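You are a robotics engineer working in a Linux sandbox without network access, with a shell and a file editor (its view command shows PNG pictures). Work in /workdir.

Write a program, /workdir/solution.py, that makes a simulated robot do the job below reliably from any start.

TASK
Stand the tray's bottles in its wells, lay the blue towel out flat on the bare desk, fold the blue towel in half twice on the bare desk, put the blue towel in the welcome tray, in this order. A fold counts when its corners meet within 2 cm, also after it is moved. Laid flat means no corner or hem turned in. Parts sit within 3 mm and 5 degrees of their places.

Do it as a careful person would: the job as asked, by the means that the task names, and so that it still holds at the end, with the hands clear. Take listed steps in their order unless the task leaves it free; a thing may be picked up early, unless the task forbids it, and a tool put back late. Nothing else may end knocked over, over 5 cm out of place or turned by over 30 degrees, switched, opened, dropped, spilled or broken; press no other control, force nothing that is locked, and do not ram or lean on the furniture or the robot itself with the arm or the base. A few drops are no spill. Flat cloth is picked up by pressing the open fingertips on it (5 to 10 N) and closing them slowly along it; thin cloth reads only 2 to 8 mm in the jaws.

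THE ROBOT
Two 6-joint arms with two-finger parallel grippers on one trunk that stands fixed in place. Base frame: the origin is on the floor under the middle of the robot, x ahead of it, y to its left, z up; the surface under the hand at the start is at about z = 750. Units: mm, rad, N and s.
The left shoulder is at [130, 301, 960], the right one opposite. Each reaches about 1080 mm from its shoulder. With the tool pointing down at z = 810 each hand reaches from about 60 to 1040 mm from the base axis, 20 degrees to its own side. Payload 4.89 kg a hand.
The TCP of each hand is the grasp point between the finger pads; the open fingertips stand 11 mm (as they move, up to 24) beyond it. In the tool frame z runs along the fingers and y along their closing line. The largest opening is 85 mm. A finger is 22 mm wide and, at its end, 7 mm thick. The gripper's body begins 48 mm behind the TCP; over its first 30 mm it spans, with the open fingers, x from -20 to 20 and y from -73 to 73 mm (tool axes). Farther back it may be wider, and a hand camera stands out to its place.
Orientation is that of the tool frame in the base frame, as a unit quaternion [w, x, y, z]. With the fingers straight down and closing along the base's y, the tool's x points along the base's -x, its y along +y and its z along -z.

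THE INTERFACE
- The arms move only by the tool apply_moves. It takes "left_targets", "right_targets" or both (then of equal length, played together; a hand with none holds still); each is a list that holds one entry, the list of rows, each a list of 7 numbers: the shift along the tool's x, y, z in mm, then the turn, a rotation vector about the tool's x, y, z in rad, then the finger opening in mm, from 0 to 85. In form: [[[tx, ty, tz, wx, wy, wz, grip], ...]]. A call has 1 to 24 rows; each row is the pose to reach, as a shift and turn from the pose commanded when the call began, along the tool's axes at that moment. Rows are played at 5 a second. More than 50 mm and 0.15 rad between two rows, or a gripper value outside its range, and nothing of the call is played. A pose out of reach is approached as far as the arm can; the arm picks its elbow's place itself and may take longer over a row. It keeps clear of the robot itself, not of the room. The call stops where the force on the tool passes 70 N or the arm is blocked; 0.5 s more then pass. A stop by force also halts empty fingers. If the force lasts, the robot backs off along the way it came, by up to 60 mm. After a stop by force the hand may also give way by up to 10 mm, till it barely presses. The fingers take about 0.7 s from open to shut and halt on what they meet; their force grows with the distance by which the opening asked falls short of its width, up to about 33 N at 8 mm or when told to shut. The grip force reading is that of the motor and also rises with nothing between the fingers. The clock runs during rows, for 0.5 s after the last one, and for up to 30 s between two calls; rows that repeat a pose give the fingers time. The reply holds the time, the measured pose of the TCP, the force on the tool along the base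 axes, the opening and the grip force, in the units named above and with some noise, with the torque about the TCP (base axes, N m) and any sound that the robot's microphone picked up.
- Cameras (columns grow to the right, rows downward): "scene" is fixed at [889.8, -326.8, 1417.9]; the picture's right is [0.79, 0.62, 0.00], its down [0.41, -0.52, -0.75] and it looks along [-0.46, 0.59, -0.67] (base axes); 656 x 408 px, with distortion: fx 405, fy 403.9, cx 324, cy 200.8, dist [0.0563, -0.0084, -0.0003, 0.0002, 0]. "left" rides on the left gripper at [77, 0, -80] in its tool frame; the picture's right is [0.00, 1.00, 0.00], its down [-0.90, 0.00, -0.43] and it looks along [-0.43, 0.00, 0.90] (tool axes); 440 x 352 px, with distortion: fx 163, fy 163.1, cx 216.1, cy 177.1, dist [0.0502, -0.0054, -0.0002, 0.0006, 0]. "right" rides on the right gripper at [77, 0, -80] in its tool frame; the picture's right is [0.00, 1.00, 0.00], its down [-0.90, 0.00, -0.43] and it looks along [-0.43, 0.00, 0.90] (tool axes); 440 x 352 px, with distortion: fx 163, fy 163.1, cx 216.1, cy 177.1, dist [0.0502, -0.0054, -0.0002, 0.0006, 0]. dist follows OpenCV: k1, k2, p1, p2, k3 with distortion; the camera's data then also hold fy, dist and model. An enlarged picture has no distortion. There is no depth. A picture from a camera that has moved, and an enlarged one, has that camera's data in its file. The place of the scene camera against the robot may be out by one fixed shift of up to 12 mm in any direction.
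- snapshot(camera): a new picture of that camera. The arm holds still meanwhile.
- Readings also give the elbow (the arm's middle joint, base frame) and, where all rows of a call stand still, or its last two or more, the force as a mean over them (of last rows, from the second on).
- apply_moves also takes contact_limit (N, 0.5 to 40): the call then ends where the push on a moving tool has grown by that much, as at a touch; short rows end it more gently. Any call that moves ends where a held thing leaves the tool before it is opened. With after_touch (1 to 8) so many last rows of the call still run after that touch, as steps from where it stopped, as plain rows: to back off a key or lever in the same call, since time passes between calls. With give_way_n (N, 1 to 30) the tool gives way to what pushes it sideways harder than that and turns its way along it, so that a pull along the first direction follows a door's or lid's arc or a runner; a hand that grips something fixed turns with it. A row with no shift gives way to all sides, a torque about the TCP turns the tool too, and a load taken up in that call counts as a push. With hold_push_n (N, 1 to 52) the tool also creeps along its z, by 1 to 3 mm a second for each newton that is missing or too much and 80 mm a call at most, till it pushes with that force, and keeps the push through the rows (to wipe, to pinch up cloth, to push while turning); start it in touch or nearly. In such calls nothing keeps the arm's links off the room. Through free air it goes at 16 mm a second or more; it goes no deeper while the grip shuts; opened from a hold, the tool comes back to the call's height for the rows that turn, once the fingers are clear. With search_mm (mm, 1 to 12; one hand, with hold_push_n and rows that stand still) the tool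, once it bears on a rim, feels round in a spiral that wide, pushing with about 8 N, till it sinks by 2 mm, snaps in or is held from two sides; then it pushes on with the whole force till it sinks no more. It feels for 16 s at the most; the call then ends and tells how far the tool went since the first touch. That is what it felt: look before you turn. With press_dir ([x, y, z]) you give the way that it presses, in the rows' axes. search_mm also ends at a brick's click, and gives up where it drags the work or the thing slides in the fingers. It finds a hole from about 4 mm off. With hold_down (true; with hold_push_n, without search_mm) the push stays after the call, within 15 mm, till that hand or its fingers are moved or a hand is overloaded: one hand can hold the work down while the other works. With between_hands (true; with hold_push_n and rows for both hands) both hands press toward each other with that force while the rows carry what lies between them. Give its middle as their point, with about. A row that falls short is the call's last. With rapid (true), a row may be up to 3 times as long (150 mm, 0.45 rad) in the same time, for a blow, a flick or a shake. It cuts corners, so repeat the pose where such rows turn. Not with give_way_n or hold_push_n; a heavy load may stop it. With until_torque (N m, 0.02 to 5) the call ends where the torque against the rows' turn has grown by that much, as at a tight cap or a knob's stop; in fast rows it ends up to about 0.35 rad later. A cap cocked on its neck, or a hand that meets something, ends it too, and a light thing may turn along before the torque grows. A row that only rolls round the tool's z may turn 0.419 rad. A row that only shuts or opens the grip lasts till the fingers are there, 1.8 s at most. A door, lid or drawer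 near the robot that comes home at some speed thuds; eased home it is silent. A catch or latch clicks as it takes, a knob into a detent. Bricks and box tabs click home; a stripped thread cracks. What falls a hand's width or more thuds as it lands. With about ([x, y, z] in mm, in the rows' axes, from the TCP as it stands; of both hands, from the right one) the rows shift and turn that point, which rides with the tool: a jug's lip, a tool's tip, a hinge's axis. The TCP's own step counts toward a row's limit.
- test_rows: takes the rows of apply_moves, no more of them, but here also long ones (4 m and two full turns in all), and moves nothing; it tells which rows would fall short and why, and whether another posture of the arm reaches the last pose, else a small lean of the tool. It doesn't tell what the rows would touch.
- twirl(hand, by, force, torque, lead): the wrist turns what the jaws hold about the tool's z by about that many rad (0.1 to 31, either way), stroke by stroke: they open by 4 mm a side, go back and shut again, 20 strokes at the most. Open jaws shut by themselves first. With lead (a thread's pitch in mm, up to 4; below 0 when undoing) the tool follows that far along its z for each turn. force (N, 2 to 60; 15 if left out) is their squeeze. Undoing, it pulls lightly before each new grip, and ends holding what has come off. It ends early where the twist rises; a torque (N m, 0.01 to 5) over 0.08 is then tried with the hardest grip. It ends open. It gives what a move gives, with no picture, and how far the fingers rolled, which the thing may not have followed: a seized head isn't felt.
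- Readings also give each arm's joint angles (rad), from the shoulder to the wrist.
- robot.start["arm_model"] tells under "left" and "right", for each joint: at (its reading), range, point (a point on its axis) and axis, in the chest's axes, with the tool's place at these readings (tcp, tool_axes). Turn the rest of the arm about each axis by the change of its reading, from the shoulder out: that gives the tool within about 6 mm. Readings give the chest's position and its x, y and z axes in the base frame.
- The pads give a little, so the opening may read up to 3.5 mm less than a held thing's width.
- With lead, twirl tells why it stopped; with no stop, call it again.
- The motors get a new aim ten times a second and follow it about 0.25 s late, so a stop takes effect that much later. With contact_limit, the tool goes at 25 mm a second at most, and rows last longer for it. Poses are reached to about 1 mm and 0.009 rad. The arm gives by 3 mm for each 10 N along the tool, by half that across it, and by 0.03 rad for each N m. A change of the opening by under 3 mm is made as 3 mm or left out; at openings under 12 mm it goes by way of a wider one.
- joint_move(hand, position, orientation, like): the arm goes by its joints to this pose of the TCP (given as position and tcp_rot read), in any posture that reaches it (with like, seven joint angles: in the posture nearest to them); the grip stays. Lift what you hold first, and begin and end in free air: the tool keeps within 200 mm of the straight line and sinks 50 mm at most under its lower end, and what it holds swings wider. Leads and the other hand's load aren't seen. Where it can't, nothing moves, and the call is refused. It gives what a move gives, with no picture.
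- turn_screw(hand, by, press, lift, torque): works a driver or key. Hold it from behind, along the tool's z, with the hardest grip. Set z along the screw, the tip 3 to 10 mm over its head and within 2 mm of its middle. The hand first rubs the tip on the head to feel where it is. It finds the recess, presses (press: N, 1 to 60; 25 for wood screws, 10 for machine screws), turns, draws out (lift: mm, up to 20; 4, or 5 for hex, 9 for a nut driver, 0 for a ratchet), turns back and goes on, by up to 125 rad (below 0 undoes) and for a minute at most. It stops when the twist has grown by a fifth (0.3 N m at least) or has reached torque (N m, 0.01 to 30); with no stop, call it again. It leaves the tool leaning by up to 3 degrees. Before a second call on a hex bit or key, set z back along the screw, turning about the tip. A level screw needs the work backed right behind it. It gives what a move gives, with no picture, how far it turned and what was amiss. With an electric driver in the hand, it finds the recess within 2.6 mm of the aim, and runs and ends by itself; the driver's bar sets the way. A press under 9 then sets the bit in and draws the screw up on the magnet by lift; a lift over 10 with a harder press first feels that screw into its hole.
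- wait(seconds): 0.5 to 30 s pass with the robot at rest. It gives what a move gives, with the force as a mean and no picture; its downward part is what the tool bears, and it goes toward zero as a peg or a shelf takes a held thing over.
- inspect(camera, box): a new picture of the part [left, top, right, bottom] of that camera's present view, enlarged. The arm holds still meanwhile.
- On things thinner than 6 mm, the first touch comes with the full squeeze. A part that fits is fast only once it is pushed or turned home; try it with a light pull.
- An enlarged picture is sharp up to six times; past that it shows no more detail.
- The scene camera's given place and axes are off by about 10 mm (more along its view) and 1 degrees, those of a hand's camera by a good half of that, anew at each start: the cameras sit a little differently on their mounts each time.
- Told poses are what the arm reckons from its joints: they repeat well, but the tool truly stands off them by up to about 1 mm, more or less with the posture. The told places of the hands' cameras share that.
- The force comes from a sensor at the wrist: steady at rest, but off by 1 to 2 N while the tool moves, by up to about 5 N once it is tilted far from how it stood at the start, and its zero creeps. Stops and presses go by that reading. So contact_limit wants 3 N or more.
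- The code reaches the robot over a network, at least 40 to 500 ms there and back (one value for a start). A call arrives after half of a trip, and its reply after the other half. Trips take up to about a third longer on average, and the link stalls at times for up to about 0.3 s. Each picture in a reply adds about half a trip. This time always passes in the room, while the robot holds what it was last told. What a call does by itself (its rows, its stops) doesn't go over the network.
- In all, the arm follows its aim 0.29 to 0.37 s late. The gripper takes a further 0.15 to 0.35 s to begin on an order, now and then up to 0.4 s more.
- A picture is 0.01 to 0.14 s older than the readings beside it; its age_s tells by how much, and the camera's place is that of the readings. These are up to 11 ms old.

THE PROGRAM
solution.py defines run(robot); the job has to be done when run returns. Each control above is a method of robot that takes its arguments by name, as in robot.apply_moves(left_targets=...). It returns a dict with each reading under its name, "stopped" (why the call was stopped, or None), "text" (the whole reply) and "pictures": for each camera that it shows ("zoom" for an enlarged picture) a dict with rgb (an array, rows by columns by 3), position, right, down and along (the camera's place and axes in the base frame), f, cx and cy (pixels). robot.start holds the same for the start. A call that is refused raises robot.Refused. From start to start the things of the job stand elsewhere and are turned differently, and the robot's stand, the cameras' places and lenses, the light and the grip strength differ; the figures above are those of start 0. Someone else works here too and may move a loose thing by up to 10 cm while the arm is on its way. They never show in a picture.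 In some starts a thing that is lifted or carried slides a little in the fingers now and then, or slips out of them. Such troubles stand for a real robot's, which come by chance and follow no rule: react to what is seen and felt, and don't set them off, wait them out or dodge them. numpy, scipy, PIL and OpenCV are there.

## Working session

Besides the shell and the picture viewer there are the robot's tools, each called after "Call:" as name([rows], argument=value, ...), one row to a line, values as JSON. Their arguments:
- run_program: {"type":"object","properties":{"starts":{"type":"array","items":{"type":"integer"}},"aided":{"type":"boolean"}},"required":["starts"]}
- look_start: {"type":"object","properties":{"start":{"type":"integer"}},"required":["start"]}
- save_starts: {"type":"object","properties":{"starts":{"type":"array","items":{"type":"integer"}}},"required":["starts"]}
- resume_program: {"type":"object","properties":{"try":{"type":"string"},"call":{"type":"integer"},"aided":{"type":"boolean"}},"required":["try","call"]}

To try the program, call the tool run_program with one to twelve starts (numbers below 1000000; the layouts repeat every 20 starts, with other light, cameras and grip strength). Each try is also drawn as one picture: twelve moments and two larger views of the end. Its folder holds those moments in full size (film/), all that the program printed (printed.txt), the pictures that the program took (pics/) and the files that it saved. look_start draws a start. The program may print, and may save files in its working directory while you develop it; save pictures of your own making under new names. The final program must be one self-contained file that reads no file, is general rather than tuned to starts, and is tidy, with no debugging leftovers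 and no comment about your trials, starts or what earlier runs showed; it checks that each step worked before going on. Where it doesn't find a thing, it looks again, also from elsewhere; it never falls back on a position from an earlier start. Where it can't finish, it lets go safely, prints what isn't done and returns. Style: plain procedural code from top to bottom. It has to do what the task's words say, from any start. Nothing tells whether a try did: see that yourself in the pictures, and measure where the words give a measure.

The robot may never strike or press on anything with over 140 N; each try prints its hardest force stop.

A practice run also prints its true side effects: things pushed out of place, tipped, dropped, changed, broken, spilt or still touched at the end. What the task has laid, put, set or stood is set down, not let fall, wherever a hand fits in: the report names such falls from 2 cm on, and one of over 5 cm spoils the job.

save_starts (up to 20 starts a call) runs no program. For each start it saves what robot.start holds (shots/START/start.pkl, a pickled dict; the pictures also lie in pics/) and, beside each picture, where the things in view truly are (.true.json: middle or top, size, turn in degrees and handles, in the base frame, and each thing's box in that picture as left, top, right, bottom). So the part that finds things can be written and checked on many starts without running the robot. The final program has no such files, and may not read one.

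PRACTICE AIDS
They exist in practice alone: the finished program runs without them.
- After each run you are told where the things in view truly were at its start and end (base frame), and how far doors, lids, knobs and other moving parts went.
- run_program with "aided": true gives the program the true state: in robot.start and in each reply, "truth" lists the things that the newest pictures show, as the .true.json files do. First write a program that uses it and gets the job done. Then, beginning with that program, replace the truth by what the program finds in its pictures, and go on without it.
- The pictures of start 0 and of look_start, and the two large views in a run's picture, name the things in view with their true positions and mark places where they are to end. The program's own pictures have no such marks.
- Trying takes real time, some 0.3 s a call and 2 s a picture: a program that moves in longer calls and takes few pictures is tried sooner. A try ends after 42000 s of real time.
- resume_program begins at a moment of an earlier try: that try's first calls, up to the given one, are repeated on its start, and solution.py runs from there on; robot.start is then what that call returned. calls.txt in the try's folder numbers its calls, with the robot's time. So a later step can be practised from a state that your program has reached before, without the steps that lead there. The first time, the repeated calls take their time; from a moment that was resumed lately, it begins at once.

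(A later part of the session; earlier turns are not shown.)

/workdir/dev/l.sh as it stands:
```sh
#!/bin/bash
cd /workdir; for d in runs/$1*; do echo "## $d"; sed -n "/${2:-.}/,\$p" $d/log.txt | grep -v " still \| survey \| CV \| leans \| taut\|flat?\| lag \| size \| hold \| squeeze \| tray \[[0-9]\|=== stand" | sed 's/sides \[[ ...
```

```bash
cd /workdir && dev/l.sh 091 "=== even_out_on" 190
```

```text
## runs/091_start141
302 === even_out_on_desk 147
304 FOLD2 call 149 len 200 widths [149, 148, 152] area 0.248 along [-11, -6, 1, 16] across [-5, 5, 4, -4] XY 27 3D 34 z [5, 7, 17, 25]
309 STACK [-21, 8] true [[6, 8], [2, -1], [-5, -1], [-21, 8]] z [5, 7, 17, 25] XY 27 3D 34
325 top layer l[159,370,792]o=4.3 [-0.4, 1.5, 2.6]
337 FOLD2 call 161 len 196 widths [149, 148, 154] area 0.244 along [-8, -2, 4, 6] across [-6, 4, 3, -1] XY 15 3D 24 z [4, 7, 17, 23]
342 STACK [-6, 3] true [[8, 9], [2, -1], [-4, -1], [-7, 4]] z [4, 7, 17, 23] XY 15 3D 24
362 === put_in_tray 172
370 FOLD2 call 175 len 195 widths [150, 149, 154] area 0.245 along [-8, -2, 3, 6] across [-8, 3, 3, 2] XY 18 3D 25 z [4, 7, 16, 21]
382 fold gripped l[147,232,788]o=10.4 open 0.25 top 791 [[197,426,754],[208,407,770],[208,415,766],[208,421,757]] SPREAD 27
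403 === even_out_in_tray 190
411 TRAY call 193 len 211 widths [149, 148, 151] area 0.259 along [-14, -12, 5, 20] across [-7, 2, 2, 3] XY 36 3D 40 z [9, 14, 23, 26]
411 in tray [[-79.0, -76.0], [119.0, -62.0], [114.0, 84.0], [-88.0, 68.0]]
416 STACK [-26, -2] true [[5, 8], [2, -1], [-15, 0], [-30, -1]] z [3, 8, 17, 20] XY 36 3D 40
426 stroked [-5. 24.] 0.0 l[184,-58,793]o=50.0 [-0.5, -3.6, 2.5]
430 TRAY call 203 len 208 widths [149, 147, 153] area 0.256 along [-6, -9, 5, 11] across [-5, 3, 1, 0] XY 20 3D 25 z [9, 15, 22, 27]
430 in tray [[-68.0, -77.0], [124.0, -61.0], [116.0, 88.0], [-80.0, 69.0]]
435 STACK [-13, 1] true [[2, 6], [5, -2], [-9, 0], [-15, 1]] z [3, 9, 16, 21] XY 20 3D 25
445 stroked [-4. 17.] 0.0 l[182,-48,795]o=50.4 [-0.1, -1.9, 0.3]
449 TRAY call 213 len 204 widths [151, 147, 154] area 0.252 along [-3, -5, 2, 5] across [-3, 5, 0, -1] XY 13 3D 21 z [9, 15, 22, 28]
449 in tray [[115.0, 89.0], [-79.0, 69.0], [-66.0, -76.0], [123.0, -61.0]]
454 STACK [-4, 4] true [[3, 7], [6, -1], [-2, 4], [-5, 5]] z [3, 9, 16, 22] XY 13 3D 21
469 TRAY call 223 len 205 widths [151, 148, 154] area 0.253 along [-3, -5, 1, 7] across [-5, 3, -1, 2] XY 12 3D 21 z [9, 14, 22, 27]
469 in tray [[115.0, 89.0], [-79.0, 68.0], [-65.0, -77.0], [123.0, -63.0]]
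## runs/091_start143
364 === even_out_on_desk 167
367 FOLD2 call 169 len 199 widths [151, 147, 154] area 0.247 along [-7, -6, -1, 14] across [-2, 7, 2, -7] XY 24 3D 33 z [3, 6, 19, 28]
372 STACK [-21, 10] true [[4, 8], [3, -1], [-2, 5], [-17, 13]] z [3, 6, 19, 28] XY 24 3D 33
384 top layer l[160,368,793]o=3.6 r[-87,-773,1057]o=84.8 [0.9, -0.6, 3.4]
397 FOLD2 call 181 len 196 widths [151, 148, 154] area 0.244 along [-4, -3, 1, 6] across [-4, 5, 0, -1] XY 11 3D 23 z [3, 7, 17, 23]
402 STACK [-5, 5] true [[5, 9], [3, 0], [-1, 4], [-6, 5]] z [3, 7, 17, 23] XY 11 3D 23
422 === put_in_tray 192
429 FOLD2 call 195 len 197 widths [151, 148, 154] area 0.244 along [-4, -3, 1, 5] across [-6, 4, -1, 3] XY 13 3D 22 z [3, 7, 17, 21]
442 fold gripped l[147,227,788]o=8.4 r[-94,-770,1061]o=84.8 open 0.25 top 794 [[196,420,753],[207,403,771],[202,415,767],[206,419,757]] SPREAD 27
462 === even_out_in_tray 210
471 TRAY call 213 len 211 widths [151, 150, 153] area 0.263 along [-12, -12, 4, 20] across [-5, 5, -2, 2] XY 34 3D 38 z [9, 12, 22, 26]
471 in tray [[-83.0, -75.0], [115.0, -67.0], [119.0, 75.0], [-86.0, 74.0]]
476 STACK [-27, 2] true [[3, 10], [2, 0], [-13, 6], [-30, 2]] z [3, 6, 16, 20] XY 34 3D 38
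486 stroked [-1. 25.] 0.0 l[185,-57,792]o=50.4 r[-91,-772,1060]o=84.8 [0.3, -5.1, 3.7]
490 TRAY call 223 len 210 widths [153, 149, 153] area 0.260 along [-1, -8, -3, 11] across [-4, 6, -2, 0] XY 20 3D 24 z [9, 13, 22, 27]
490 in tray [[121.0, 80.0], [-76.0, 68.0], [-67.0, -77.0], [123.0, -68.0]]
495 STACK [-11, 5] true [[0, 9], [7, -1], [2, 7], [-12, 5]] z [3, 7, 16, 21] XY 20 3D 24
505 stroked [ 1. 14.] 0.0 l[187,-46,795]o=50.4 r[-91,-772,1060]o=84.8 [-0.5, -2.3, 1.1]
509 TRAY call 233 len 207 widths [152, 148, 154] area 0.256 along [1, -6, -1, 5] across [-4, 6, -2, 0] XY 13 3D 19 z [9, 13, 22, 27]
509 in tray [[121.0, 81.0], [-74.0, 68.0], [-65.0, -78.0], [123.0, -68.0]]
514 STACK [-4, 5] true [[-1, 9], [6, -1], [1, 7], [-5, 5]] z [3, 7, 16, 21] XY 13 3D 19
530 TRAY call 243 len 208 widths [153, 148, 155] area 0.255 along [1, -6, -2, 7] across [-6, 4, -2, 4] XY 13 3D 22 z [9, 9, 24, 27]
530 in tray [[-66.0, -78.0], [120.0, -64.0], [123.0, 82.0], [-74.0, 67.0]]
## runs/091_start146
994 === even_out_on_desk 443
996 FOLD2 call 445 len 202 widths [149, 151, 153] area 0.253 along [-4, -6, -4, 14] across [-4, 2, 3, -1] XY 20 3D 29 z [3, 9, 19, 25]
1001 STACK [-17, 1] true [[1, 5], [3, -1], [1, -2], [-17, 3]] z [3, 9, 19, 25] XY 20 3D 29
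1013 top layer l[166,372,793]o=3.6 [-0.4, 1.4, 2.9]
1026 FOLD2 call 457 len 196 widths [153, 153, 153] area 0.250 along [-1, -2, 0, 3] across [-2, 3, 4, -4] XY 8 3D 20 z [3, 9, 19, 23]
1030 STACK [-3, 3] true [[0, 5], [2, 0], [0, -1], [-4, 6]] z [3, 9, 19, 23] XY 8 3D 20
1051 === put_in_tray 468
1058 FOLD2 call 471 len 196 widths [155, 152, 152] area 0.251 along [0, -2, 0, 3] across [-6, -1, 3, 3] XY 9 3D 21 z [3, 9, 17, 22]
1070 fold gripped l[141,231,788]o=8.8 open 0.25 top 792 [[211,407,772],[201,415,753],[206,417,759],[210,415,767]] SPREAD 23
1092 === even_out_in_tray 486
1100 TRAY call 489 len 206 widths [159, 152, 151] area 0.263 along [-12, -12, 5, 19] across [-7, -1, 3, 6] XY 34 3D 38 z [9, 15, 23, 27]
1100 in tray [[112.0, 79.0], [-90.0, 72.0], [-91.0, -72.0], [113.0, -68.0]]
1105 STACK [-26, -10] true [[3, 5], [3, -2], [-14, -5], [-28, -9]] z [3, 9, 17, 21] XY 34 3D 38
1115 stroked [-14.  20.] 0.0 l[149,-60,793]o=49.9 [1.7, -1.5, 3.1]
1119 TRAY call 499 len 208 widths [151, 146, 153] area 0.255 along [-2, -10, 1, 11] across [-1, -1, 0, 2] XY 21 3D 25 z [9, 14, 23, 27]
1119 in tray [[112.0, 81.0], [-84.0, 72.0], [-78.0, -72.0], [123.0, -61.0]]
1124 STACK [-14, -5] true [[-3, 0], [5, -1], [-5, -2], [-16, -4]] z [3, 8, 17, 21] XY 21 3D 25
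1134 stroked [-14.  16.] 0.0 l[138,-46,794]o=49.9 [2.2, 0.4, 2.2]
1137 TRAY call 509 len 204 widths [149, 146, 152] area 0.249 along [3, -4, -1, 2] across [1, 2, 0, -3] XY 8 3D 19 z [9, 14, 23, 28]
1137 in tray [[104.0, 84.0], [-79.0, 71.0], [-76.0, -69.0], [124.0, -62.0]]
1142 STACK [0, 3] true [[-3, 0], [5, -1], [1, 1], [-1, 4]] z [3, 8, 17, 22] XY 8 3D 19
1157 TRAY call 519 len 204 widths [150, 146, 152] area 0.249 along [5, -4, -2, 1] across [1, 1, -1, -1] XY 9 3D 20 z [9, 11, 24, 29]
1157 in tray [[104.0, 84.0], [-82.0, 72.0], [-75.0, -70.0], [124.0, -63.0]]
## runs/091_start147
381 === even_out_on_desk 172
384 FOLD2 call 174 len 199 widths [151, 143, 151] area 0.245 along [-5, -8, 1, 12] across [8, -6, 2, -4] XY 22 3D 30 z [4, 9, 14, 25]
388 STACK [-19, 9] true [[1, 0], [4, 15], [-5, 6], [-16, 12]] z [4, 9, 14, 25] XY 22 3D 30
401 top layer l[157,371,792]o=3.6 r[-44,-919,1060]o=84.8 [-0.2, 1.3, 2.5]
414 FOLD2 call 186 len 195 widths [151, 147, 152] area 0.244 along [-3, -5, 4, 4] across [7, -8, 1, 0] XY 15 3D 21 z [4, 9, 14, 22]
419 STACK [-4, 6] true [[2, -1], [4, 14], [-5, 6], [-5, 7]] z [4, 9, 14, 22] XY 15 3D 21
441 === put_in_tray 198
449 FOLD2 call 201 len 194 widths [151, 149, 153] area 0.245 along [-3, -5, 3, 4] across [4, -10, 1, 4] XY 17 3D 19 z [4, 9, 13, 19]
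462 fold gripped l[139,229,788]o=9.2 r[-40,-919,1062]o=84.8 open 0.26 top 790 [[206,419,754],[206,407,769],[203,413,763],[192,421,759]] SPREAD 22
484 === even_out_in_tray 216
494 TRAY call 220 len 208 widths [150, 147, 151] area 0.257 along [-10, -11, 6, 16] across [4, -7, 0, 3] XY 29 3D 31 z [10, 15, 20, 26]
494 in tray [[-90.0, -77.0], [108.0, -67.0], [116.0, 73.0], [-93.0, 75.0]]
499 STACK [-23, -1] true [[1, -1], [2, 10], [-15, 2], [-25, -1]] z [4, 9, 14, 20] XY 29 3D 31
510 stroked [-5. 24.] 0.0 l[167,-47,793]o=50.5 r[-43,-919,1062]o=84.8 [1.3, -2.4, 3.0]
514 TRAY call 230 len 206 widths [151, 148, 153] area 0.257 along [1, -10, 3, 5] across [6, -6, -1, 1] XY 17 3D 21 z [10, 14, 20, 26]
514 in tray [[117.0, 77.0], [-84.0, 74.0], [-79.0, -74.0], [122.0, -54.0]]
519 STACK [1, 5] true [[3, -1], [14, 12], [1, 6], [-1, 4]] z [4, 8, 14, 20] XY 17 3D 21
535 TRAY call 240 len 207 widths [151, 148, 153] area 0.257 along [1, -10, 2, 6] across [5, -9, -1, 5] XY 21 3D 24 z [10, 14, 20, 25]
535 in tray [[117.0, 78.0], [-82.0, 74.0], [-79.0, -73.0], [109.0, -72.0]]
## runs/091_start150
380 === even_out_on_desk 168
382 FOLD2 call 170 len 199 widths [149, 149, 152] area 0.248 along [-5, -5, -2, 13] across [-3, 2, 2, -2] XY 18 3D 31 z [4, 10, 16, 29]
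387 STACK [-18, 3] true [[3, 5], [2, 0], [-1, 0], [-16, 4]] z [4, 10, 16, 29] XY 18 3D 31
404 top layer l[165,373,792]o=5.3 [-1.0, 0.3, 3.3]
418 FOLD2 call 182 len 195 widths [150, 150, 151] area 0.245 along [-3, -2, 1, 4] across [-3, 2, 2, -1] XY 8 3D 21 z [4, 9, 15, 24]
423 STACK [-5, 3] true [[2, 5], [1, 0], [-2, 0], [-6, 3]] z [4, 9, 15, 24] XY 8 3D 21
443 === put_in_tray 193
451 FOLD2 call 196 len 195 widths [152, 150, 152] area 0.246 along [-2, -2, 0, 4] across [-5, 2, 1, 2] XY 10 3D 20 z [4, 9, 15, 21]
463 fold gripped l[146,232,789]o=9.1 open 0.25 top 791 [[201,421,754],[209,409,771],[208,419,765],[208,421,759]] SPREAD 22
485 === even_out_in_tray 211
494 TRAY call 214 len 212 widths [153, 148, 153] area 0.264 along [-12, -12, 5, 20] across [-3, 3, -2, 2] XY 32 3D 36 z [10, 15, 22, 27]
494 in tray [[-86.0, -69.0], [123.0, -66.0], [120.0, 80.0], [-82.0, 71.0]]
499 STACK [-26, 0] true [[4, 6], [4, 0], [-13, 5], [-28, 1]] z [4, 9, 16, 21] XY 32 3D 36
510 stroked [-2. 25.] 0.0 l[178,-50,793]o=50.4 [-0.6, -3.5, 2.3]
514 TRAY call 224 len 207 widths [152, 148, 154] area 0.257 along [-3, -7, 3, 7] across [-1, 3, -1, -1] XY 15 3D 21 z [9, 15, 21, 28]
514 in tray [[120.0, 80.0], [-75.0, 71.0], [-73.0, -71.0], [126.0, -65.0]]
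519 STACK [-7, 4] true [[2, 4], [6, 0], [-4, 5], [-8, 5]] z [3, 9, 15, 22] XY 15 3D 21
536 TRAY call 234 len 207 widths [154, 147, 154] area 0.258 along [-3, -7, 3, 8] across [-1, 2, -3, 1] XY 15 3D 21 z [9, 16, 22, 27]
536 in tray [[-74.0, -71.0], [124.0, -63.0], [120.0, 81.0], [-74.0, 72.0]]
## runs/091_start153
## runs/091_start155
## runs/091_start156
690 === even_out_on_desk 309
692 FOLD2 call 311 len 198 widths [151, 148, 152] area 0.248 along [-6, -4, 0, 11] across [0, 4, 0, -4] XY 18 3D 29 z [3, 15, 19, 26]
697 STACK [-19, 4] true [[1, -1], [-1, -5], [-5, -1], [-17, 3]] z [3, 15, 19, 26] XY 18 3D 29
714 top layer l[161,373,792]o=4.4 r[-95,-771,1061]o=84.7 [-0.1, 1.4, 2.7]
727 FOLD2 call 323 len 194 widths [150, 149, 152] area 0.243 along [-4, 0, 1, 2] across [-1, 4, 0, -3] XY 8 3D 21 z [3, 12, 17, 23]
732 STACK [-5, 2] true [[1, 0], [-2, -5], [-4, -1], [-5, 2]] z [3, 12, 17, 23] XY 8 3D 21
753 === put_in_tray 334
760 FOLD2 call 337 len 194 widths [151, 149, 152] area 0.243 along [-4, 0, 1, 2] across [-2, 3, 0, 0] XY 6 3D 20 z [3, 10, 16, 22]
772 fold gripped l[143,229,789]o=9.1 r[-91,-772,1058]o=84.7 open 0.25 top 793 [[207,414,766],[210,416,761],[205,419,753],[207,407,771]] SPREAD 22
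794 === even_out_in_tray 352
802 TRAY call 355 len 211 widths [153, 148, 150] area 0.262 along [-11, -11, 4, 17] across [-1, 3, -2, 1] XY 28 3D 33 z [9, 18, 22, 27]
802 in tray [[121.0, 67.0], [-80.0, 72.0], [-92.0, -70.0], [112.0, -80.0]]
807 STACK [-23, 0] true [[4, 2], [4, -2], [-11, 3], [-24, 0]] z [3, 12, 16, 21] XY 28 3D 33
817 stroked [-4. 25.] 0.0 l[158,-50,793]o=49.6 r[-88,-775,1059]o=84.7 [0.3, -3.7, 2.9]
821 TRAY call 365 len 205 widths [154, 148, 153] area 0.256 along [2, -9, 0, 8] across [1, 4, -3, -2] XY 18 3D 20 z [9, 18, 22, 28]
821 in tray [[121.0, 68.0], [-72.0, 70.0], [-81.0, -70.0], [122.0, -79.0]]
826 STACK [-10, 3] true [[-5, 0], [6, -3], [-3, 5], [-11, 3]] z [3, 12, 16, 22] XY 18 3D 20
836 stroked [-1. 13.] 0.0 l[156,-40,795]o=50.4 r[-88,-775,1059]o=84.7 [0.3, -1.6, 1.0]
840 TRAY call 375 len 204 widths [154, 147, 152] area 0.256 along [3, -8, 0, 6] across [2, 4, -3, -2] XY 15 3D 20 z [9, 17, 22, 28]
840 in tray [[122.0, 68.0], [-72.0, 71.0], [-80.0, -70.0], [122.0, -78.0]]
845 STACK [-7, 4] true [[-5, 0], [6, -2], [-2, 5], [-8, 4]] z [3, 11, 16, 22] XY 15 3D 20
860 TRAY call 385 len 204 widths [154, 147, 153] area 0.256 along [3, -8, 0, 6] across [1, 3, -4, 1] XY 14 3D 20 z [9, 14, 23, 28]
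860 in tray [[121.0, 68.0], [-71.0, 71.0], [-80.0, -70.0], [121.0, -78.0]]
## runs/091_start157
## runs/091_start158
## runs/091_start177
382 === even_out_on_desk 191
384 FOLD2 call 193 len 201 widths [151, 152, 152] area 0.255 along [-5, -5, -4, 13] across [-6, 4, 5, -2] XY 19 3D 28 z [3, 13, 18, 24]
388 STACK [-15, 5] true [[3, 10], [3, 0], [2, -1], [-15, 6]] z [3, 13, 18, 24] XY 19 3D 28
400 top layer l[164,372,793]o=3.6 r[-40,-972,1060]o=84.8 [-0.3, 2.1, 3.4]
412 FOLD2 call 205 len 195 widths [152, 154, 152] area 0.250 along [-2, -3, -1, 5] across [-7, 3, 4, 0] XY 11 3D 23 z [3, 9, 16, 24]
416 STACK [-6, 1] true [[2, 10], [3, 0], [1, -1], [-5, 3]] z [3, 9, 16, 24] XY 11 3D 23
436 === put_in_tray 216
442 FOLD2 call 219 len 196 widths [154, 154, 152] area 0.251 along [-2, -2, 0, 5] across [-10, 1, 3, 5] XY 16 3D 24 z [3, 8, 14, 21]
453 fold gripped l[140,227,788]o=8.4 r[-43,-973,1059]o=84.8 open 0.25 top 789 [[211,414,758],[213,412,764],[214,402,771],[200,414,753]] SPREAD 26
476 === even_out_in_tray 234
484 TRAY call 237 len 218 widths [149, 152, 147] area 0.271 along [-6, -18, 3, 22] across [1, 1, -6, 4] XY 40 3D 42 z [9, 17, 22, 27]
484 in tray [[-106.0, -75.0], [96.0, -70.0], [96.0, 69.0], [-119.0, 71.0]]
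489 STACK [-35, -5] true [[-8, -1], [4, -2], [-17, 5], [-36, -5]] z [3, 11, 16, 21] XY 40 3D 42
499 stroked [-8. 24.] 0.0 l[160,-166,793]o=50.0 r[-44,-972,1058]o=84.8 [1.2, -3.6, 2.5]
502 TRAY call 247 len 209 widths [152, 151, 150] area 0.258 along [4, -10, -4, 11] across [5, 4, -10, 1] XY 21 3D 22 z [9, 19, 22, 27]
502 in tray [[-106.0, -75.0], [87.0, -69.0], [82.0, 70.0], [-123.0, 70.0]]
507 STACK [-15, 0] true [[-9, -2], [5, -1], [-1, 12], [-16, 1]] z [3, 13, 16, 21] XY 21 3D 22
516 stroked [-6. 19.] 0.0 l[153,-149,794]o=50.4 r[-44,-972,1058]o=84.8 [0.7, -1.5, 1.2]
520 TRAY call 257 len 207 widths [151, 148, 152] area 0.253 along [8, -6, -3, 1] across [6, 5, -9, -2] XY 19 3D 23 z [9, 18, 21, 29]
520 in tray [[-106.0, -76.0], [84.0, -70.0], [78.0, 70.0], [-123.0, 69.0]]
525 STACK [-2, 5] true [[-9, -3], [6, -1], [2, 13], [-2, 6]] z [3, 12, 15, 23] XY 19 3D 23
540 TRAY call 267 len 207 widths [152, 148, 151] area 0.253 along [8, -6, -3, 2] across [6, 4, -9, -1] XY 18 3D 22 z [9, 11, 21, 27]
540 in tray [[-106.0, -75.0], [84.0, -70.0], [77.0, 71.0], [-121.0, 69.0]]
## runs/091_start178
452 === even_out_on_desk 193
455 FOLD2 call 195 len 201 widths [149, 148, 153] area 0.250 along [-1, -3, -6, 9] across [-1, 3, 0, -1] XY 15 3D 24 z [3, 11, 17, 25]
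460 STACK [-10, 1] true [[0, 3], [2, -1], [5, 2], [-10, 3]] z [3, 11, 17, 25] XY 15 3D 24
472 top layer l[163,384,793]o=3.5 [-0.1, 1.2, 3.6]
486 FOLD2 call 207 len 196 widths [150, 151, 153] area 0.249 along [2, 0, -4, 3] across [-2, 3, 2, -3] XY 8 3D 22 z [3, 10, 16, 25]
491 STACK [-3, 1] true [[-2, 2], [0, -2], [4, -2], [-3, 3]] z [3, 10, 16, 25] XY 8 3D 22
512 === put_in_tray 218
519 FOLD2 call 221 len 197 widths [151, 150, 153] area 0.250 along [2, 0, -4, 3] across [-3, 2, 1, 0] XY 8 3D 20 z [3, 9, 15, 23]
533 fold gripped l[141,233,788]o=9.9 open 0.24 top 791 [[205,422,760],[204,426,766],[205,414,773],[201,419,753]] SPREAD 21
557 === even_out_in_tray 236
566 TRAY call 239 len 213 widths [154, 150, 148] area 0.265 along [-6, -11, 0, 18] across [2, 4, -5, 0] XY 29 3D 31 z [9, 17, 23, 28]
566 in tray [[-116.0, -68.0], [89.0, -71.0], [95.0, 66.0], [-113.0, 79.0]]
572 STACK [-26, 1] true [[-2, 1], [2, -2], [-8, 8], [-26, 2]] z [3, 11, 17, 22] XY 29 3D 31
583 stroked [-4. 25.] 0.0 l[193,-161,793]o=50.4 [0.8, -4.0, 3.7]
587 TRAY call 249 len 206 widths [153, 150, 152] area 0.258 along [7, -7, -7, 8] across [4, 4, -8, 0] XY 18 3D 22 z [9, 17, 21, 30]
587 in tray [[-115.0, -69.0], [78.0, -70.0], [81.0, 69.0], [-122.0, 75.0]]
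592 STACK [-11, 3] true [[-10, -1], [4, -1], [3, 11], [-11, 3]] z [3, 11, 15, 24] XY 18 3D 22
603 stroked [-2. 14.] 0.0 l[191,-149,794]o=50.4 [0.5, -2.7, 2.4]
607 TRAY call 259 len 203 widths [154, 150, 151] area 0.254 along [9, -4, -5, 0] across [5, 5, -7, -2] XY 18 3D 25 z [9, 16, 20, 31]
607 in tray [[-115.0, -78.0], [73.0, -67.0], [77.0, 69.0], [-123.0, 77.0]]
612 STACK [0, 5] true [[-9, -2], [4, -2], [5, 10], [0, 5]] z [3, 10, 14, 25] XY 18 3D 25
635 TRAY call 270 len 203 widths [154, 151, 152] area 0.255 along [-4, 9, -5, -1] across [5, 5, -8, -1] XY 19 3D 25 z [9, 9, 15, 31]
635 in tray [[-116.0, -77.0], [73.0, -67.0], [76.0, 69.0], [-124.0, 77.0]]
```

```bash
cd /workdir && for d in runs/091*; do echo "## $d"; grep -E "survey|spread|drag|draw out|trouble|=== first" $d/log.txt | sed '/=== first/q' | cut -c1-150; done
```

```text
## runs/091_start141
153 survey 37 open 0.3 top 823 [[187,127,753],[255,19,753],[174,-35,791],[72,164,753]]
153 spread False 112 [[173,-32],[84,181]] stalls 0
224 survey 114 open 0.98 top 760 [[19,407,753],[55,12,753],[342,40,757],[309,425,753]]
224 === first_fold 112
## runs/091_start143
161 survey 36 open 0.3 top 819 [[182,239,753],[248,132,753],[175,70,761],[72,270,753]]
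161 spread False 108 [[173,94],[72,289]] stalls 0
227 survey 102 open 0.87 top 777 [[32,404,753],[96,11,753],[256,57,759],[322,439,753]]
227 spread True 953 [[58,390],[118,27]] stalls 0
288 survey 115 open 0.98 top 761 [[23,422,753],[22,33,754],[316,30,753],[315,426,753]]
288 === first_fold 134
## runs/091_start146
190 survey 34 open 0.29 top 824 [[232,235,753],[303,125,753],[239,70,758],[123,272,754]]
190 drag [[239,71],[140,55]]
214 survey 44 open 0.37 top 824 [[235,221,753],[215,17,755],[115,19,753],[122,274,754]]
214 spread False 121 [[139,290],[121,47]] stalls 0
277 survey 113 open 0.96 top 763 [[9,374,753],[79,-12,753],[355,26,754],[299,409,753]]
277 spread True 962 [[36,365],[101,7]] stalls 0
339 survey 115 open 0.98 top 770 [[20,420,753],[44,28,753],[316,22,753],[314,420,753]]
339 spread True 927 [[46,409],[69,47]] stalls 1
401 survey 106 open 0.89 top 782 [[33,420,753],[42,31,753],[284,6,754],[310,402,753]]
401 spread True 927 [[63,415],[50,34]] stalls 2
467 survey 112 open 0.96 top 783 [[337,436,753],[281,56,760],[68,22,755],[45,419,755]]
467 spread True 960 [[70,408],[92,39]] stalls 3
533 survey 111 open 0.94 top 779 [[314,425,753],[235,51,760],[23,32,753],[19,419,755]]
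533 spread False 871 [[45,409],[71,44]] stalls 4
596 survey 99 open 0.84 top 768 [[33,408,756],[59,10,756],[239,31,760],[255,419,762]]
596 spread True 749 [[262,34],[264,412]] stalls 5
660 survey 97 open 0.83 top 773 [[67,452,756],[28,56,756],[252,38,759],[267,430,767]]
660 draw out
697 survey 48 open 0.41 top 785 [[137,121,753],[99,182,767],[129,455,761],[206,161,753]]
697 spread False 244 [[115,78],[152,445]] stalls 0
756 survey 73 open 0.63 top 775 [[274,-30,754],[336,164,755],[297,442,767],[47,147,753]]
756 drag [[47,147],[140,55]]
786 survey 66 open 0.56 top 783 [[260,-32,754],[336,165,756],[190,401,769],[117,34,753]]
786 spread False 164 [[201,385],[141,48]] stalls 0
851 survey 112 open 0.96 top 782 [[46,5,753],[26,401,753],[322,412,755],[252,40,761]]
851 spread True 971 [[53,389],[70,22]] stalls 0
911 survey 117 open 1.0 top 759 [[24,36,753],[19,424,753],[314,434,756],[319,35,753]]
911 === first_fold 406
## runs/091_start147
166 survey 36 open 0.3 top 822 [[221,251,753],[289,140,753],[222,90,755],[106,285,753]]
166 spread False 43 [[217,117],[115,305]] stalls 0
230 survey 101 open 0.87 top 778 [[30,388,753],[80,3,753],[314,16,759],[321,387,753]]
230 spread True 953 [[56,376],[101,18]] stalls 0
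295 survey 114 open 0.99 top 760 [[25,424,753],[20,36,753],[314,30,755],[312,427,753]]
295 === first_fold 135
## runs/091_start150
165 survey 35 open 0.3 top 822 [[194,181,753],[270,77,753],[196,8,756],[84,216,753]]
165 spread False 73 [[193,32],[99,228]] stalls 0
236 survey 104 open 0.87 top 780 [[26,396,753],[97,6,754],[250,53,759],[312,432,753]]
236 spread True 956 [[52,385],[120,22]] stalls 0
299 survey 115 open 0.98 top 760 [[27,423,753],[21,35,753],[315,28,753],[314,425,753]]
299 === first_fold 135
## runs/091_start153
80 trouble stopped in row 8 (right hand): the held thing left the tool; the commanded pose is now the measured one
## runs/091_start155
143 survey 36 open 0.31 top 824 [[216,193,753],[279,84,754],[216,22,757],[113,240,753]]
143 spread False 45 [[199,57],[126,254]] stalls 0
206 survey 105 open 0.89 top 778 [[15,384,753],[75,4,771],[243,56,759],[296,416,753]]
206 spread True 769 [[279,52],[272,400]] stalls 0
272 survey 110 open 0.95 top 780 [[302,403,758],[267,6,753],[57,52,753],[10,424,753]]
272 spread True 935 [[35,411],[57,39]] stalls 0
331 survey 99 open 0.85 top 776 [[315,398,757],[263,3,753],[86,37,753],[39,426,753]]
331 spread True 922 [[70,418],[57,42]] stalls 1
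384 survey 95 open 0.82 top 778 [[300,404,757],[252,8,753],[82,39,753],[25,414,753]]
384 spread True 925 [[65,418],[55,50]] stalls 2
435 survey 91 open 0.78 top 769 [[66,394,753],[121,1,753],[274,28,760],[256,410,762]]
435 spread True 932 [[92,381],[145,16]] stalls 3
493 survey 113 open 0.98 top 771 [[19,422,753],[43,31,753],[313,26,753],[316,424,753]]
493 spread False 864 [[45,409],[84,48]] stalls 4
573 survey 93 open 0.8 top 767 [[272,438,764],[228,54,760],[100,2,753],[47,391,758]]
573 spread False 196 [[289,49],[67,375]] stalls 5
635 survey 68 open 0.59 top 783 [[73,328,753],[369,93,753],[138,124,753],[329,446,772]]
635 draw out
672 survey 54 open 0.46 top 780 [[70,206,756],[249,81,753],[115,125,753],[155,468,774]]
672 spread False 176 [[230,61],[160,450]] stalls 0
736 survey 66 open 0.57 top 777 [[72,343,754],[278,62,753],[164,139,753],[319,485,771]]
736 spread False 456 [[102,340],[204,148]] stalls 0
801 survey 63 open 0.55 top 787 [[279,508,765],[120,166,764],[282,120,759],[100,313,753]]
801 drag [[102,313],[140,55]]
830 survey 47 open 0.41 top 788 [[-22,202,765],[135,85,753],[291,102,759],[131,1,753]]
830 drag [[242,206],[141,296]]
849 survey 39 open 0.34 top 798 [[-31,184,763],[108,185,753],[324,301,758],[164,117,754]]
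851 survey 38 open 0.34 top 798 [[-31,184,763],[108,185,753],[324,301,758],[164,117,754]]
851 drag [[163,118],[140,55]]
875 survey 43 open 0.38 top 801 [[-49,161,752],[119,121,753],[306,299,788],[166,14,755]]
877 survey 43 open 0.38 top 801 [[-49,161,752],[119,121,753],[306,299,788],[166,14,755]]
877 spread False -7 [[153,38],[297,292]] stalls 2
937 survey 49 open 0.43 top 782 [[55,-2,779],[189,160,753],[286,421,755],[300,33,753]]
937 spread False -3 [[278,37],[287,393]] stalls 3
994 survey 51 open 0.45 top 782 [[62,4,771],[210,166,753],[285,429,753],[322,44,754]]
994 drag [[315,25],[110,286]]
1023 survey 42 open 0.37 top 800 [[6,87,762],[191,178,780],[291,416,753],[109,346,774]]
1023 spread False 200 [[27,106],[115,326]] stalls 4
1079 survey 96 open 0.85 top 761 [[323,22,753],[-23,21,689],[-6,314,688],[323,313,761]]
1079 drag [[324,22],[110,336]]
## runs/091_start156
231 survey 33 open 0.28 top 821 [[214,247,753],[282,136,754],[217,84,753],[104,286,753]]
231 spread False 34 [[215,110],[122,298]] stalls 0
293 survey 61 open 0.51 top 798 [[54,247,753],[213,7,753],[264,9,777],[279,293,775]]
293 drag [[54,246],[140,55]]
325 survey 43 open 0.35 top 798 [[113,33,773],[216,3,753],[265,14,782],[183,236,775]]
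325 spread False 52 [[202,263],[130,43]] stalls 0
385 survey 81 open 0.69 top 783 [[275,31,770],[-14,186,753],[117,439,753],[203,300,761]]
385 spread False 400 [[129,414],[25,187]] stalls 0
452 survey 96 open 0.81 top 769 [[61,-2,759],[352,36,753],[327,322,757],[104,280,753]]
452 drag [[351,35],[110,337]]
482 survey 58 open 0.48 top 797 [[55,26,797],[78,381,759],[341,314,757],[105,279,753]]
482 spread False 297 [[35,26],[90,358]] stalls 0
544 survey 107 open 0.91 top 792 [[315,33,783],[323,408,762],[29,414,753],[60,19,753]]
544 spread True 965 [[52,399],[84,35]] stalls 0
606 survey 114 open 0.98 top 762 [[315,28,753],[314,425,762],[23,422,753],[21,37,753]]
606 === first_fold 271
## runs/091_start157
128 trouble stopped in row 9 (right hand): the held thing left the tool; the commanded pose is now the measured one
223 survey 34 open 0.29 top 822 [[184,134,753],[255,24,753],[181,-34,755],[75,173,753]]
223 spread False 80 [[182,-7],[92,183]] stalls 0
294 survey 54 open 0.45 top 812 [[57,233,753],[228,42,754],[252,15,763],[249,358,767]]
294 drag [[280,11],[140,55]]
325 survey 55 open 0.48 top 796 [[57,233,753],[232,-3,755],[145,27,753],[250,362,760]]
325 spread False 76 [[84,229],[153,49]] stalls 0
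399 survey 61 open 0.53 top 787 [[271,479,767],[109,141,756],[289,27,767],[77,301,753]]
399 drag [[77,301],[140,55]]
428 survey 51 open 0.45 top 795 [[-24,214,766],[129,75,753],[377,88,758],[116,-14,757]]
428 spread False 10 [[209,180],[122,10]] stalls 0
501 survey 44 open 0.39 top 786 [[80,187,765],[111,192,752],[52,311,760],[319,54,770]]
501 drag [[323,49],[140,55]]
524 survey 45 open 0.39 top 788 [[51,198,767],[84,212,753],[78,332,759],[190,-10,764]]
524 spread False 143 [[103,323],[178,44]] stalls 1
592 survey 63 open 0.55 top 781 [[338,145,753],[89,343,763],[303,367,757],[299,-12,769]]
592 drag [[50,344],[140,55]]
619 survey 46 open 0.41 top 786 [[329,163,753],[151,5,753],[174,281,775],[338,-5,769]]
619 drag [[316,220],[129,293]]
646 survey 45 open 0.39 top 785 [[179,333,753],[202,43,753],[50,284,773],[304,320,759]]
646 spread False 126 [[159,44],[127,311]] stalls 2
702 survey 37 open 0.31 top 796 [[238,350,759],[317,48,753],[156,277,773],[132,344,763]]
702 drag [[281,15],[140,55]]
726 survey 35 open 0.3 top 797 [[262,317,760],[160,20,758],[149,280,781],[160,349,763]]
726 spread False 105 [[184,333],[141,38]] stalls 3
793 survey 58 open 0.51 top 776 [[200,338,753],[322,35,754],[70,184,754],[286,497,776]]
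793 drag [[324,41],[140,55]]
816 survey 50 open 0.43 top 787 [[201,312,753],[128,18,753],[66,170,754],[313,445,776]]
816 drag [[67,170],[136,314]]
845 survey 53 open 0.46 top 793 [[201,312,753],[85,83,755],[102,364,753],[312,445,776]]
845 spread False 137 [[105,102],[125,344]] stalls 4
908 survey 94 open 0.84 top 769 [[-21,42,683],[315,23,758],[333,311,756],[-13,334,719]]
908 drag [[314,22],[110,345]]
935 survey 55 open 0.52 top 777 [[-36,71,681],[88,396,758],[344,298,758],[-14,330,715]]
935 drag [[-4,84],[140,55]]
956 survey 62 open 0.54 top 791 [[80,-41,754],[42,279,758],[315,342,759],[-18,136,750]]
956 spread False 150 [[64,265],[139,30]] stalls 0
985 trouble stopped in row 5 (right hand): the held thing left the tool; the commanded pose is now the measured one l[65,265,900]o=5.3 r[142,20,900]o=
1004 survey 50 open 0.44 top 814 [[310,106,754],[237,290,814],[287,356,753],[35,60,753]]
1004 spread False 467 [[163,236],[63,61]] stalls 0
1070 survey 47 open 0.41 top 792 [[98,199,753],[232,300,753],[69,363,753],[295,49,753]]
1070 drag [[309,58],[140,55]]
1095 survey 48 open 0.42 top 787 [[54,227,753],[225,241,753],[110,375,753],[128,-4,753]]
1095 spread False 94 [[78,217],[144,26]] stalls 1
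## runs/091_start158
139 survey 33 open 0.28 top 821 [[198,214,753],[266,102,753],[201,51,754],[86,250,753]]
139 spread False 53 [[202,82],[104,264]] stalls 0
208 survey 100 open 0.85 top 776 [[18,379,753],[102,-9,753],[254,42,759],[309,417,753]]
208 spread True 951 [[46,368],[123,13]] stalls 0
264 survey 111 open 0.94 top 773 [[53,420,753],[21,30,754],[316,24,753],[315,406,753]]
264 spread True 924 [[77,403],[46,43]] stalls 0
330 survey 102 open 0.87 top 774 [[50,416,753],[27,29,753],[316,42,753],[284,421,753]]
330 spread True 927 [[47,401],[67,40]] stalls 1
386 survey 97 open 0.82 top 781 [[63,418,766],[35,46,753],[301,33,753],[286,414,753]]
386 spread True 913 [[76,411],[78,35]] stalls 2
436 survey 88 open 0.75 top 769 [[227,424,759],[257,35,766],[68,41,753],[92,421,769]]
436 spread False 824 [[132,408],[94,54]] stalls 3
494 survey 111 open 0.94 top 775 [[64,445,753],[43,46,757],[338,33,753],[251,375,771]]
494 spread True 912 [[88,428],[68,61]] stalls 4
551 survey 112 open 0.96 top 770 [[22,421,753],[44,30,753],[315,28,753],[316,409,753]]
551 spread False 678 [[290,40],[270,401]] stalls 5
605 survey 112 open 0.95 top 772 [[47,435,753],[32,37,758],[326,32,753],[279,409,753]]
605 draw out
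642 survey 58 open 0.49 top 786 [[129,153,753],[90,193,770],[151,462,785],[270,119,754]]
642 spread True 1142 [[247,102],[159,436]] stalls 0
704 survey 91 open 0.78 top 782 [[228,-8,753],[300,383,757],[56,441,782],[132,81,766]]
704 spread False 868 [[88,419],[66,44]] stalls 0
755 survey 75 open 0.64 top 785 [[150,-3,753],[92,392,753],[245,438,780],[323,68,755]]
755 spread True 913 [[119,382],[171,17]] stalls 1
812 survey 111 open 0.96 top 780 [[59,31,753],[20,419,753],[315,427,753],[310,42,770]]
812 spread True 922 [[46,408],[81,40]] stalls 0
867 survey 102 open 0.87 top 777 [[60,31,753],[57,424,753],[315,407,753],[279,25,771]]
867 spread True 921 [[74,418],[57,48]] stalls 1
916 survey 96 open 0.83 top 780 [[61,26,766],[69,417,753],[301,405,753],[266,23,770]]
916 spread True 918 [[70,410],[70,32]] stalls 2
966 survey 85 open 0.73 top 776 [[300,37,761],[296,423,759],[77,414,754],[108,32,753]]
966 spread False 817 [[104,403],[152,47]] stalls 3
1023 survey 97 open 0.83 top 773 [[62,8,753],[42,405,753],[266,415,759],[255,34,759]]
1023 spread True 913 [[68,394],[85,28]] stalls 4
1078 survey 113 open 0.96 top 791 [[20,29,753],[21,417,753],[318,421,753],[280,47,791]]
1078 spread True 737 [[269,47],[293,410]] stalls 5
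## runs/091_start177
148 survey 35 open 0.29 top 822 [[185,135,753],[256,25,753],[182,-33,755],[76,174,753]]
148 spread False 85 [[180,-8],[90,186]] stalls 0
216 survey 73 open 0.6 top 812 [[41,284,753],[297,-9,753],[263,28,775],[309,407,759]]
216 drag [[253,20],[140,55]]
239 survey 64 open 0.55 top 786 [[41,286,753],[77,5,753],[104,50,771],[268,391,776]]
239 spread False 203 [[66,281],[97,18]] stalls 0
304 survey 117 open 1.0 top 761 [[318,414,761],[319,24,761],[26,21,753],[27,415,758]]
304 === first_fold 155
## runs/091_start178
167 survey 34 open 0.28 top 821 [[196,215,753],[264,103,753],[199,52,754],[84,251,753]]
167 spread False 60 [[199,79],[101,265]] stalls 0
235 survey 74 open 0.62 top 792 [[42,271,753],[228,-16,753],[249,35,772],[288,419,770]]
235 spread False 749 [[70,273],[264,14]] stalls 0
300 survey 96 open 0.81 top 783 [[266,418,766],[244,34,765],[87,7,753],[41,399,753]]
300 spread True 951 [[64,388],[111,25]] stalls 0
368 survey 115 open 0.98 top 759 [[316,426,755],[318,27,753],[22,33,753],[21,418,754]]
368 === first_fold 159
```

```bash
cd /workdir && ls -d src* runs/* | sed 's/_start.*//' | uniq | tail -40 | tr '\n' ' '; diff src_078/e_cloth.py src/e_cloth.py; diff src_078/f_flat.py src/f_flat.py; diff src_078/g_fold.py src/g_fold.py
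```

```text
runs/053 runs/054 runs/055 runs/056 runs/057 runs/058 runs/059 runs/060 runs/061 runs/062 runs/063 runs/064 runs/065 runs/066 runs/067 runs/068 runs/069 runs/070 runs/071 runs/072 runs/073 runs/074 runs/075 runs/076 runs/077 runs/078 runs/079 runs/080 runs/081 runs/082 runs/083 runs/084 runs/085 runs/086 runs/087 runs/088 runs/089 runs/090 runs/091 src diff: src_078/e_cloth.py: No such file or directory
diff: src_078/f_flat.py: No such file or directory
diff: src_078/g_fold.py: No such file or directory
```

```bash
cd /workdir && for d in runs/0[67]*; do n=$(grep -c "spread " $d/log.txt 2>/dev/null); if [ "$n" -gt 0 ] && grep -q "=== look_around" $d/log.txt; then echo "$d spreads $n drags $(grep -c ' drag ' $d/log.txt) flat_at $(grep '=== first' $d/log.txt | head -1 | cut -d' ' -f1) $(tail -1 $d/printed.txt | cut -c1-60)"; fi; done
```

```text
runs/061_start0 spreads 2 drags 0 flat_at 290 Done.
runs/061_start1 spreads 4 drags 1 flat_at  Not done: lay the towel out flat, fold the towel twice, put 
runs/061_start10 spreads 2 drags 0 flat_at 259 Done.
runs/061_start17 spreads 5 drags 5 flat_at 562 Done.
runs/069_start101 spreads 1 drags 0 flat_at 269 Not done: fold the towel twice, put the towel in the tray
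runs/069_start103 spreads 1 drags 0 flat_at 225 Done.
runs/069_start109 spreads 7 drags 6 flat_at 850 Done.
runs/069_start113 spreads 12 drags 0 flat_at 520 Done.
runs/069_start115 spreads 8 drags 3 flat_at 774 Done.
runs/069_start118 spreads 1 drags 0 flat_at 224 Done.
runs/069_start119 spreads 4 drags 2 flat_at 454 Done.
runs/071_start121 spreads 1 drags 3 flat_at 294 Done.
runs/071_start122 spreads 2 drags 0 flat_at 275 Done.
runs/071_start124 spreads 2 drags 0 flat_at 278 Done.
runs/071_start125 spreads 2 drags 0 flat_at 289 Done.
runs/071_start127 spreads 7 drags 5 flat_at 723 Done.
runs/071_start128 spreads 2 drags 0 flat_at 364 Done.
runs/076_start120 spreads 2 drags 0 flat_at 260 Done.
runs/076_start126 spreads 18 drags 11 flat_at 1525 Done.
runs/076_start129 spreads 2 drags 0 flat_at 285 Done.
runs/076_start130 spreads 4 drags 0 flat_at 407 Done.
runs/076_start131 spreads 1 drags 0 flat_at 308 Done.
runs/076_start132 spreads 1 drags 0 flat_at 278 Done.
runs/076_start134 spreads 3 drags 0 flat_at 328 Done.
runs/076_start135 spreads 17 drags 12 flat_at 1678 Done.
runs/076_start136 spreads 4 drags 0 flat_at 438 Not done: put the towel in the tray
runs/076_start137 spreads 2 drags 0 flat_at 272 Not done: put the towel in the tray
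runs/076_start138 spreads 119 drags 14 flat_at  Not done: lay the towel out flat, fold the towel twice, put 
runs/076_start139 spreads 3 drags 2 flat_at 389 Done.
```

```bash
cd /workdir && ls; ls dev dev/src* | head -100; find . -name "e_cloth.py" -not -path "./src/*"
```

```text
__pycache__
dev
pics
runs
shots
solution.py
src
start0
view
dev:
b.sh
base.py
capstat.py
cv.py
e1.py
e2.py
e3.py
e4.py
e5.py
e6.py
folds.py
hem.py
hooks.py
kin.py
kv.py
l.sh
last.sh
lastn.sh
lay.py
lg.sh
lib.py
mk.sh
montage.py
mp.py
r_all.py
r_b2.py
r_bottles.py
r_common.py
r_e2e.py
r_f2.py
r_f3.py
r_g.py
r_grip.py
r_j.py
r_k.py
r_knot.py
r_knot2.py
r_knot3.py
r_mid.py
r_p.py
r_pat.py
r_q.py
r_seat.py
r_strip.py
r_stroke.py
r_t2.py
r_t3.py
r_t4.py
r_tr.py
r_tst.py
see1.py
src_018
src_034
src_035
src_051
src_057
src_069
src_078
st.py
sub.py
surveys.py
sv.py
tc.py
x.sh

dev/src_018:
a_core.py
b_see.py
c_tray.py
d_bottles.py
e_cloth.py
f_flat.py
g_fold.py

dev/src_034:
a_core.py
b_see.py
c_tray.py
d_bottles.py
e_cloth.py
f_flat.py
g_fold.py

dev/src_035:
a_core.py
b_see.py
c_tray.py
d_bottles.py
e_cloth.py
f_flat.py
g_fold.py

dev/src_051:
a_core.py
b_see.py
c_tray.py
d_bottles.py
e_cloth.py
f_flat.py
./dev/src_069/e_cloth.py
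./dev/src_051/e_cloth.py
./dev/src_034/e_cloth.py
./dev/src_057/e_cloth.py
./dev/src_035/e_cloth.py
./dev/src_078/e_cloth.py
./dev/src_018/e_cloth.py
```

```bash
cd /workdir && diff dev/src_078/e_cloth.py src/e_cloth.py; diff dev/src_078/f_flat.py src/f_flat.py; diff dev/src_078/g_fold.py src/g_fold.py; cat dev/sv.py dev/surveys.py; nproc; free -g
```

```text
178,179c178,187
< def pinch(poses, width, thickness=1.2):
<     """Presses the open fingertips on the cloth and shuts them along it, wider if they catch less than this thickness."""
---
> def squeeze(h, force):
>     """Shuts the jaws in steps till they press this hard, since a full squeeze can tangle a thick bunch; tells whether they hold cloth."""
>     while hand[h]["squeeze"] < force and hand[h]["grip"] > 0:
>         move(h, grip=max(hand[h]["grip"] - 3, 0), rest=2)
>         log("squeeze", h, hand[h]["grip"], hand[h]["opening"], hand[h]["squeeze"])  # dev
>     return hand[h]["opening"] > 1.2
> 
> 
> def pinch(poses, width):
>     """Presses the open fingertips on the cloth and shuts them along it; if they catch nothing, again, wider and farther in."""
185c193
<             rows = [(hand[h]["p"], R, grip) for grip in (opening, opening, *np.linspace(opening - 4, 0, 8), 0)]
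---
>             rows = [(hand[h]["p"], R, grip) for grip in (opening, opening, *np.linspace(opening - 4, 9, 6), 9)]
186a195,196
>             log("squeeze", h, hand[h]["grip"], hand[h]["opening"], hand[h]["squeeze"])  # dev
>             squeeze(h, 12)
189c199
<             if hand[h]["opening"] > thickness:
---
>             if squeeze(h, 7):
192c202
<             move(h, p + 25 * UP + at(7 * unit(world["outline"].mean(0) - p[:2] + 1e-6), 0) * (thickness < 3))
---
>             move(h, p + at(7 * unit(world["outline"].mean(0) - p[:2]), 25))
220c230
<     if any(hand[h]["opening"] < 1.2 for h in hands):
---
>     if not all(squeeze(h, 7) for h in hands):
249c259
<     holding = [h for h in HANDS if hand[h]["grip"] == 0 and hand[h]["opening"] > 1.2 and hand[h]["p"][2] > 800]
---
>     holding = [h for h in HANDS if hand[h]["squeeze"] > 2 and 1.2 < hand[h]["opening"] < 20 and hand[h]["p"][2] > 800]
76c76
<     log("taut", round(span), hands(), towel_truth())  # dev
---
>     log("taut", round(span), hands(), [(hand[h]["grip"], hand[h]["squeeze"]) for h in HANDS], towel_truth())  # dev
143a144,145
>         if world["time"] > PATIENCE:
>             break
167c167
<     """Rests both open fingers lightly on the top layer, and slides it over the others, which the tray's wall holds back."""
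---
>     """Slides the top layer over the others, which the tray's wall holds back; a long stroke is firm, to take the next layer along."""
173c173
<     move("left", hand["left"]["p"] + (2 - deeper) * UP, rest=2)
---
>     move("left", hand["left"]["p"] + (-1 if norm(shift) > 24 else 1.6 - deeper) * UP, rest=2)
175c175
<     log("stroked", hands(), D["last"]["left_force"])  # dev
---
>     log("stroked", shift.round(), deeper, hands(), D["last"]["left_force"])  # dev
178,179c178,179
< def bring_corners_together(outline, floor, shift_top_layer, gain):
<     """Brings the top layer up to the corner of the others: it runs round the outside of the fold, and so lags behind."""
---
> def layer_corners(outline, floor):
>     """The corner of the lower layers, that of the top layer, and the way from the last fold to them."""
181c181,195
<     corner, gap, deeper = hem_corner(outline, way), np.inf, 0.0
---
>     corner = hem_corner(outline, way)
>     pic = look_at_hems(at(corner - 20 * way + 15 * across(way), floor + 20))
>     log("CV", "desk" if floor == DESK else "tray", D["n"] - 1, *np.round(corner, 1), *np.round(way, 4), floor + 20)  # dev
>     seen = towel_outline(pic, floor + 4, 8)
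>     if seen is None or norm(hem_corner(seen, way) - corner) > 32:
>         raise Moved("the towel is no longer where it was")
>     corner = hem_corner(seen, way)
>     top = top_corner(pic, corner, way, floor + 26)
>     dev_stack(corner, top, way, floor)  # dev
>     return corner, top, way
> 
> 
> def bring_corners_together(look, floor, shift_top_layer, gain):
>     """Brings the top layer up to the corner of the others: it runs round the outside of the fold, and so lags behind."""
>     gap, deeper = np.inf, 0.0
183,190c197
<         pic = look_at_hems(at(corner - 20 * way + 15 * across(way), floor + 20))
<         log("CV", "desk" if floor == DESK else "tray", D["n"] - 1, *np.round(corner, 1), *np.round(way, 4), floor + 20)  # dev
<         seen = towel_outline(pic, floor + 4, 8)
<         if seen is None or norm(hem_corner(seen, way) - corner) > 32:
<             raise Moved("the towel is no longer where it was")
<         corner = hem_corner(seen, way)
<         world["outline"] = outline + corner - hem_corner(outline, way)
<         top = top_corner(pic, corner, way, floor + 26)
---
>         corner, top, way = layer_corners(look(), floor)
192d198
<         dev_stack(corner, top, way, floor)  # dev
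210c216
<     bring_corners_together(folded_on_desk(), DESK, draw_top_layer, 1.0)
---
>     bring_corners_together(folded_on_desk, DESK, draw_top_layer, 1.0)
237c243,244
<     heights = ([0, 15, 55, 290, 400], [41, 65, 135, 135, 40]) if inward @ axis > 0 else ([0, 30, 290, 330], [41, 55, 55, 28])
---
>     over_bottles = inward @ axis > 0
>     heights = ([0, 15, 55, 290, 400], [41, 65, 135, 135, 40]) if over_bottles else ([0, 30, 290, 330], [41, 55, 55, 28])
240c247
<     end = compartment() + 72 * inward
---
>     end = compartment() + (67 if over_bottles else 63) * inward
260c267
<     bring_corners_together(folded_in_tray(), TRAY_FLOOR, stroke_top_layer, 1.3)
---
>     bring_corners_together(folded_in_tray, TRAY_FLOOR, stroke_top_layer, 1.3)
# top-down rectified views of survey pictures with outline, tips and true corners
import sys
exec(open('/workdir/dev/lib.py').read())
def rect(f,res=1.6):
    pic,tr,hd,w=load(f); world.update(w)
    X,Y=np.meshgrid(np.arange(440,-60,-res),np.arange(540,-110,-res),indexing='ij')
    G=at(np.stack([X+w['front'],Y+w['tray_end']],-1),DESK+6)
    uv=project(pic,G).astype(np.float32)
    im=cv2.remap(pic['rgb'],uv[...,0],uv[...,1],cv2.INTER_LINEAR)[...,::-1].copy()
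    im=np.clip(im.astype(float)*1.5,0,255).astype(np.uint8)
    px=lambda p:(int((540-(p[1]-w['tray_end']))/res),int((440-(p[0]-w['front']))/res))
    o=towel_outline(pic,DESK+4)
    if o is not None:
        for t in tips(o): cv2.circle(im,px(t['point']),4,(0,255,0) if t['square'] else (0,160,255),1)
    for t in tr or []:
        if 'own_corners' in t:
            for i,c in enumerate(t['own_corners']): cv2.putText(im,str(i),px(on_level(pic,project(pic,np.array(c)),DESK+6)),0,0.45,(0,0,255),1)
    cv2.putText(im,f.split('/')[-2].replace('start','')+'/'+f.split('/')[-1][:3],(2,12),0,0.45,(0,255,255),1)
    return im
if __name__=='__main__':
    out,cols=sys.argv[1],int(sys.argv[2]); ims=[rect(f) for f in sys.argv[3:]]
    while len(ims)%cols: ims.append(ims[0]*0)
    cv2.imwrite(out,np.vstack([np.hstack(ims[i:i+cols]) for i in range(0,len(ims),cols)]))
# list the survey pickles of a run (lay-flat phase)
import sys,glob,pickle
d=glob.glob('/workdir/runs/'+sys.argv[1])[0]
fs=sorted(glob.glob(d+'/*_[lr].pkl'),key=lambda f:int(f.split('/')[-1].split('_')[0]))
out=[]
for f in fs:
    pic,tr,hd,w=pickle.load(open(f,'rb'))
    h='left' if f.endswith('l.pkl') else 'right'
    if 'front' in w and abs(pic['f']/pic['rgb'].shape[1]*270-163)<9 and hd[h]['p'][2]>1055 and h=='left': out.append(f)
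print(' '.join(out[int(sys.argv[2]):int(sys.argv[3])]))
2
               total        used        free      shared  buff/cache   available
Mem:               3           0           3           0           0           3
Swap:              0           0           0
```

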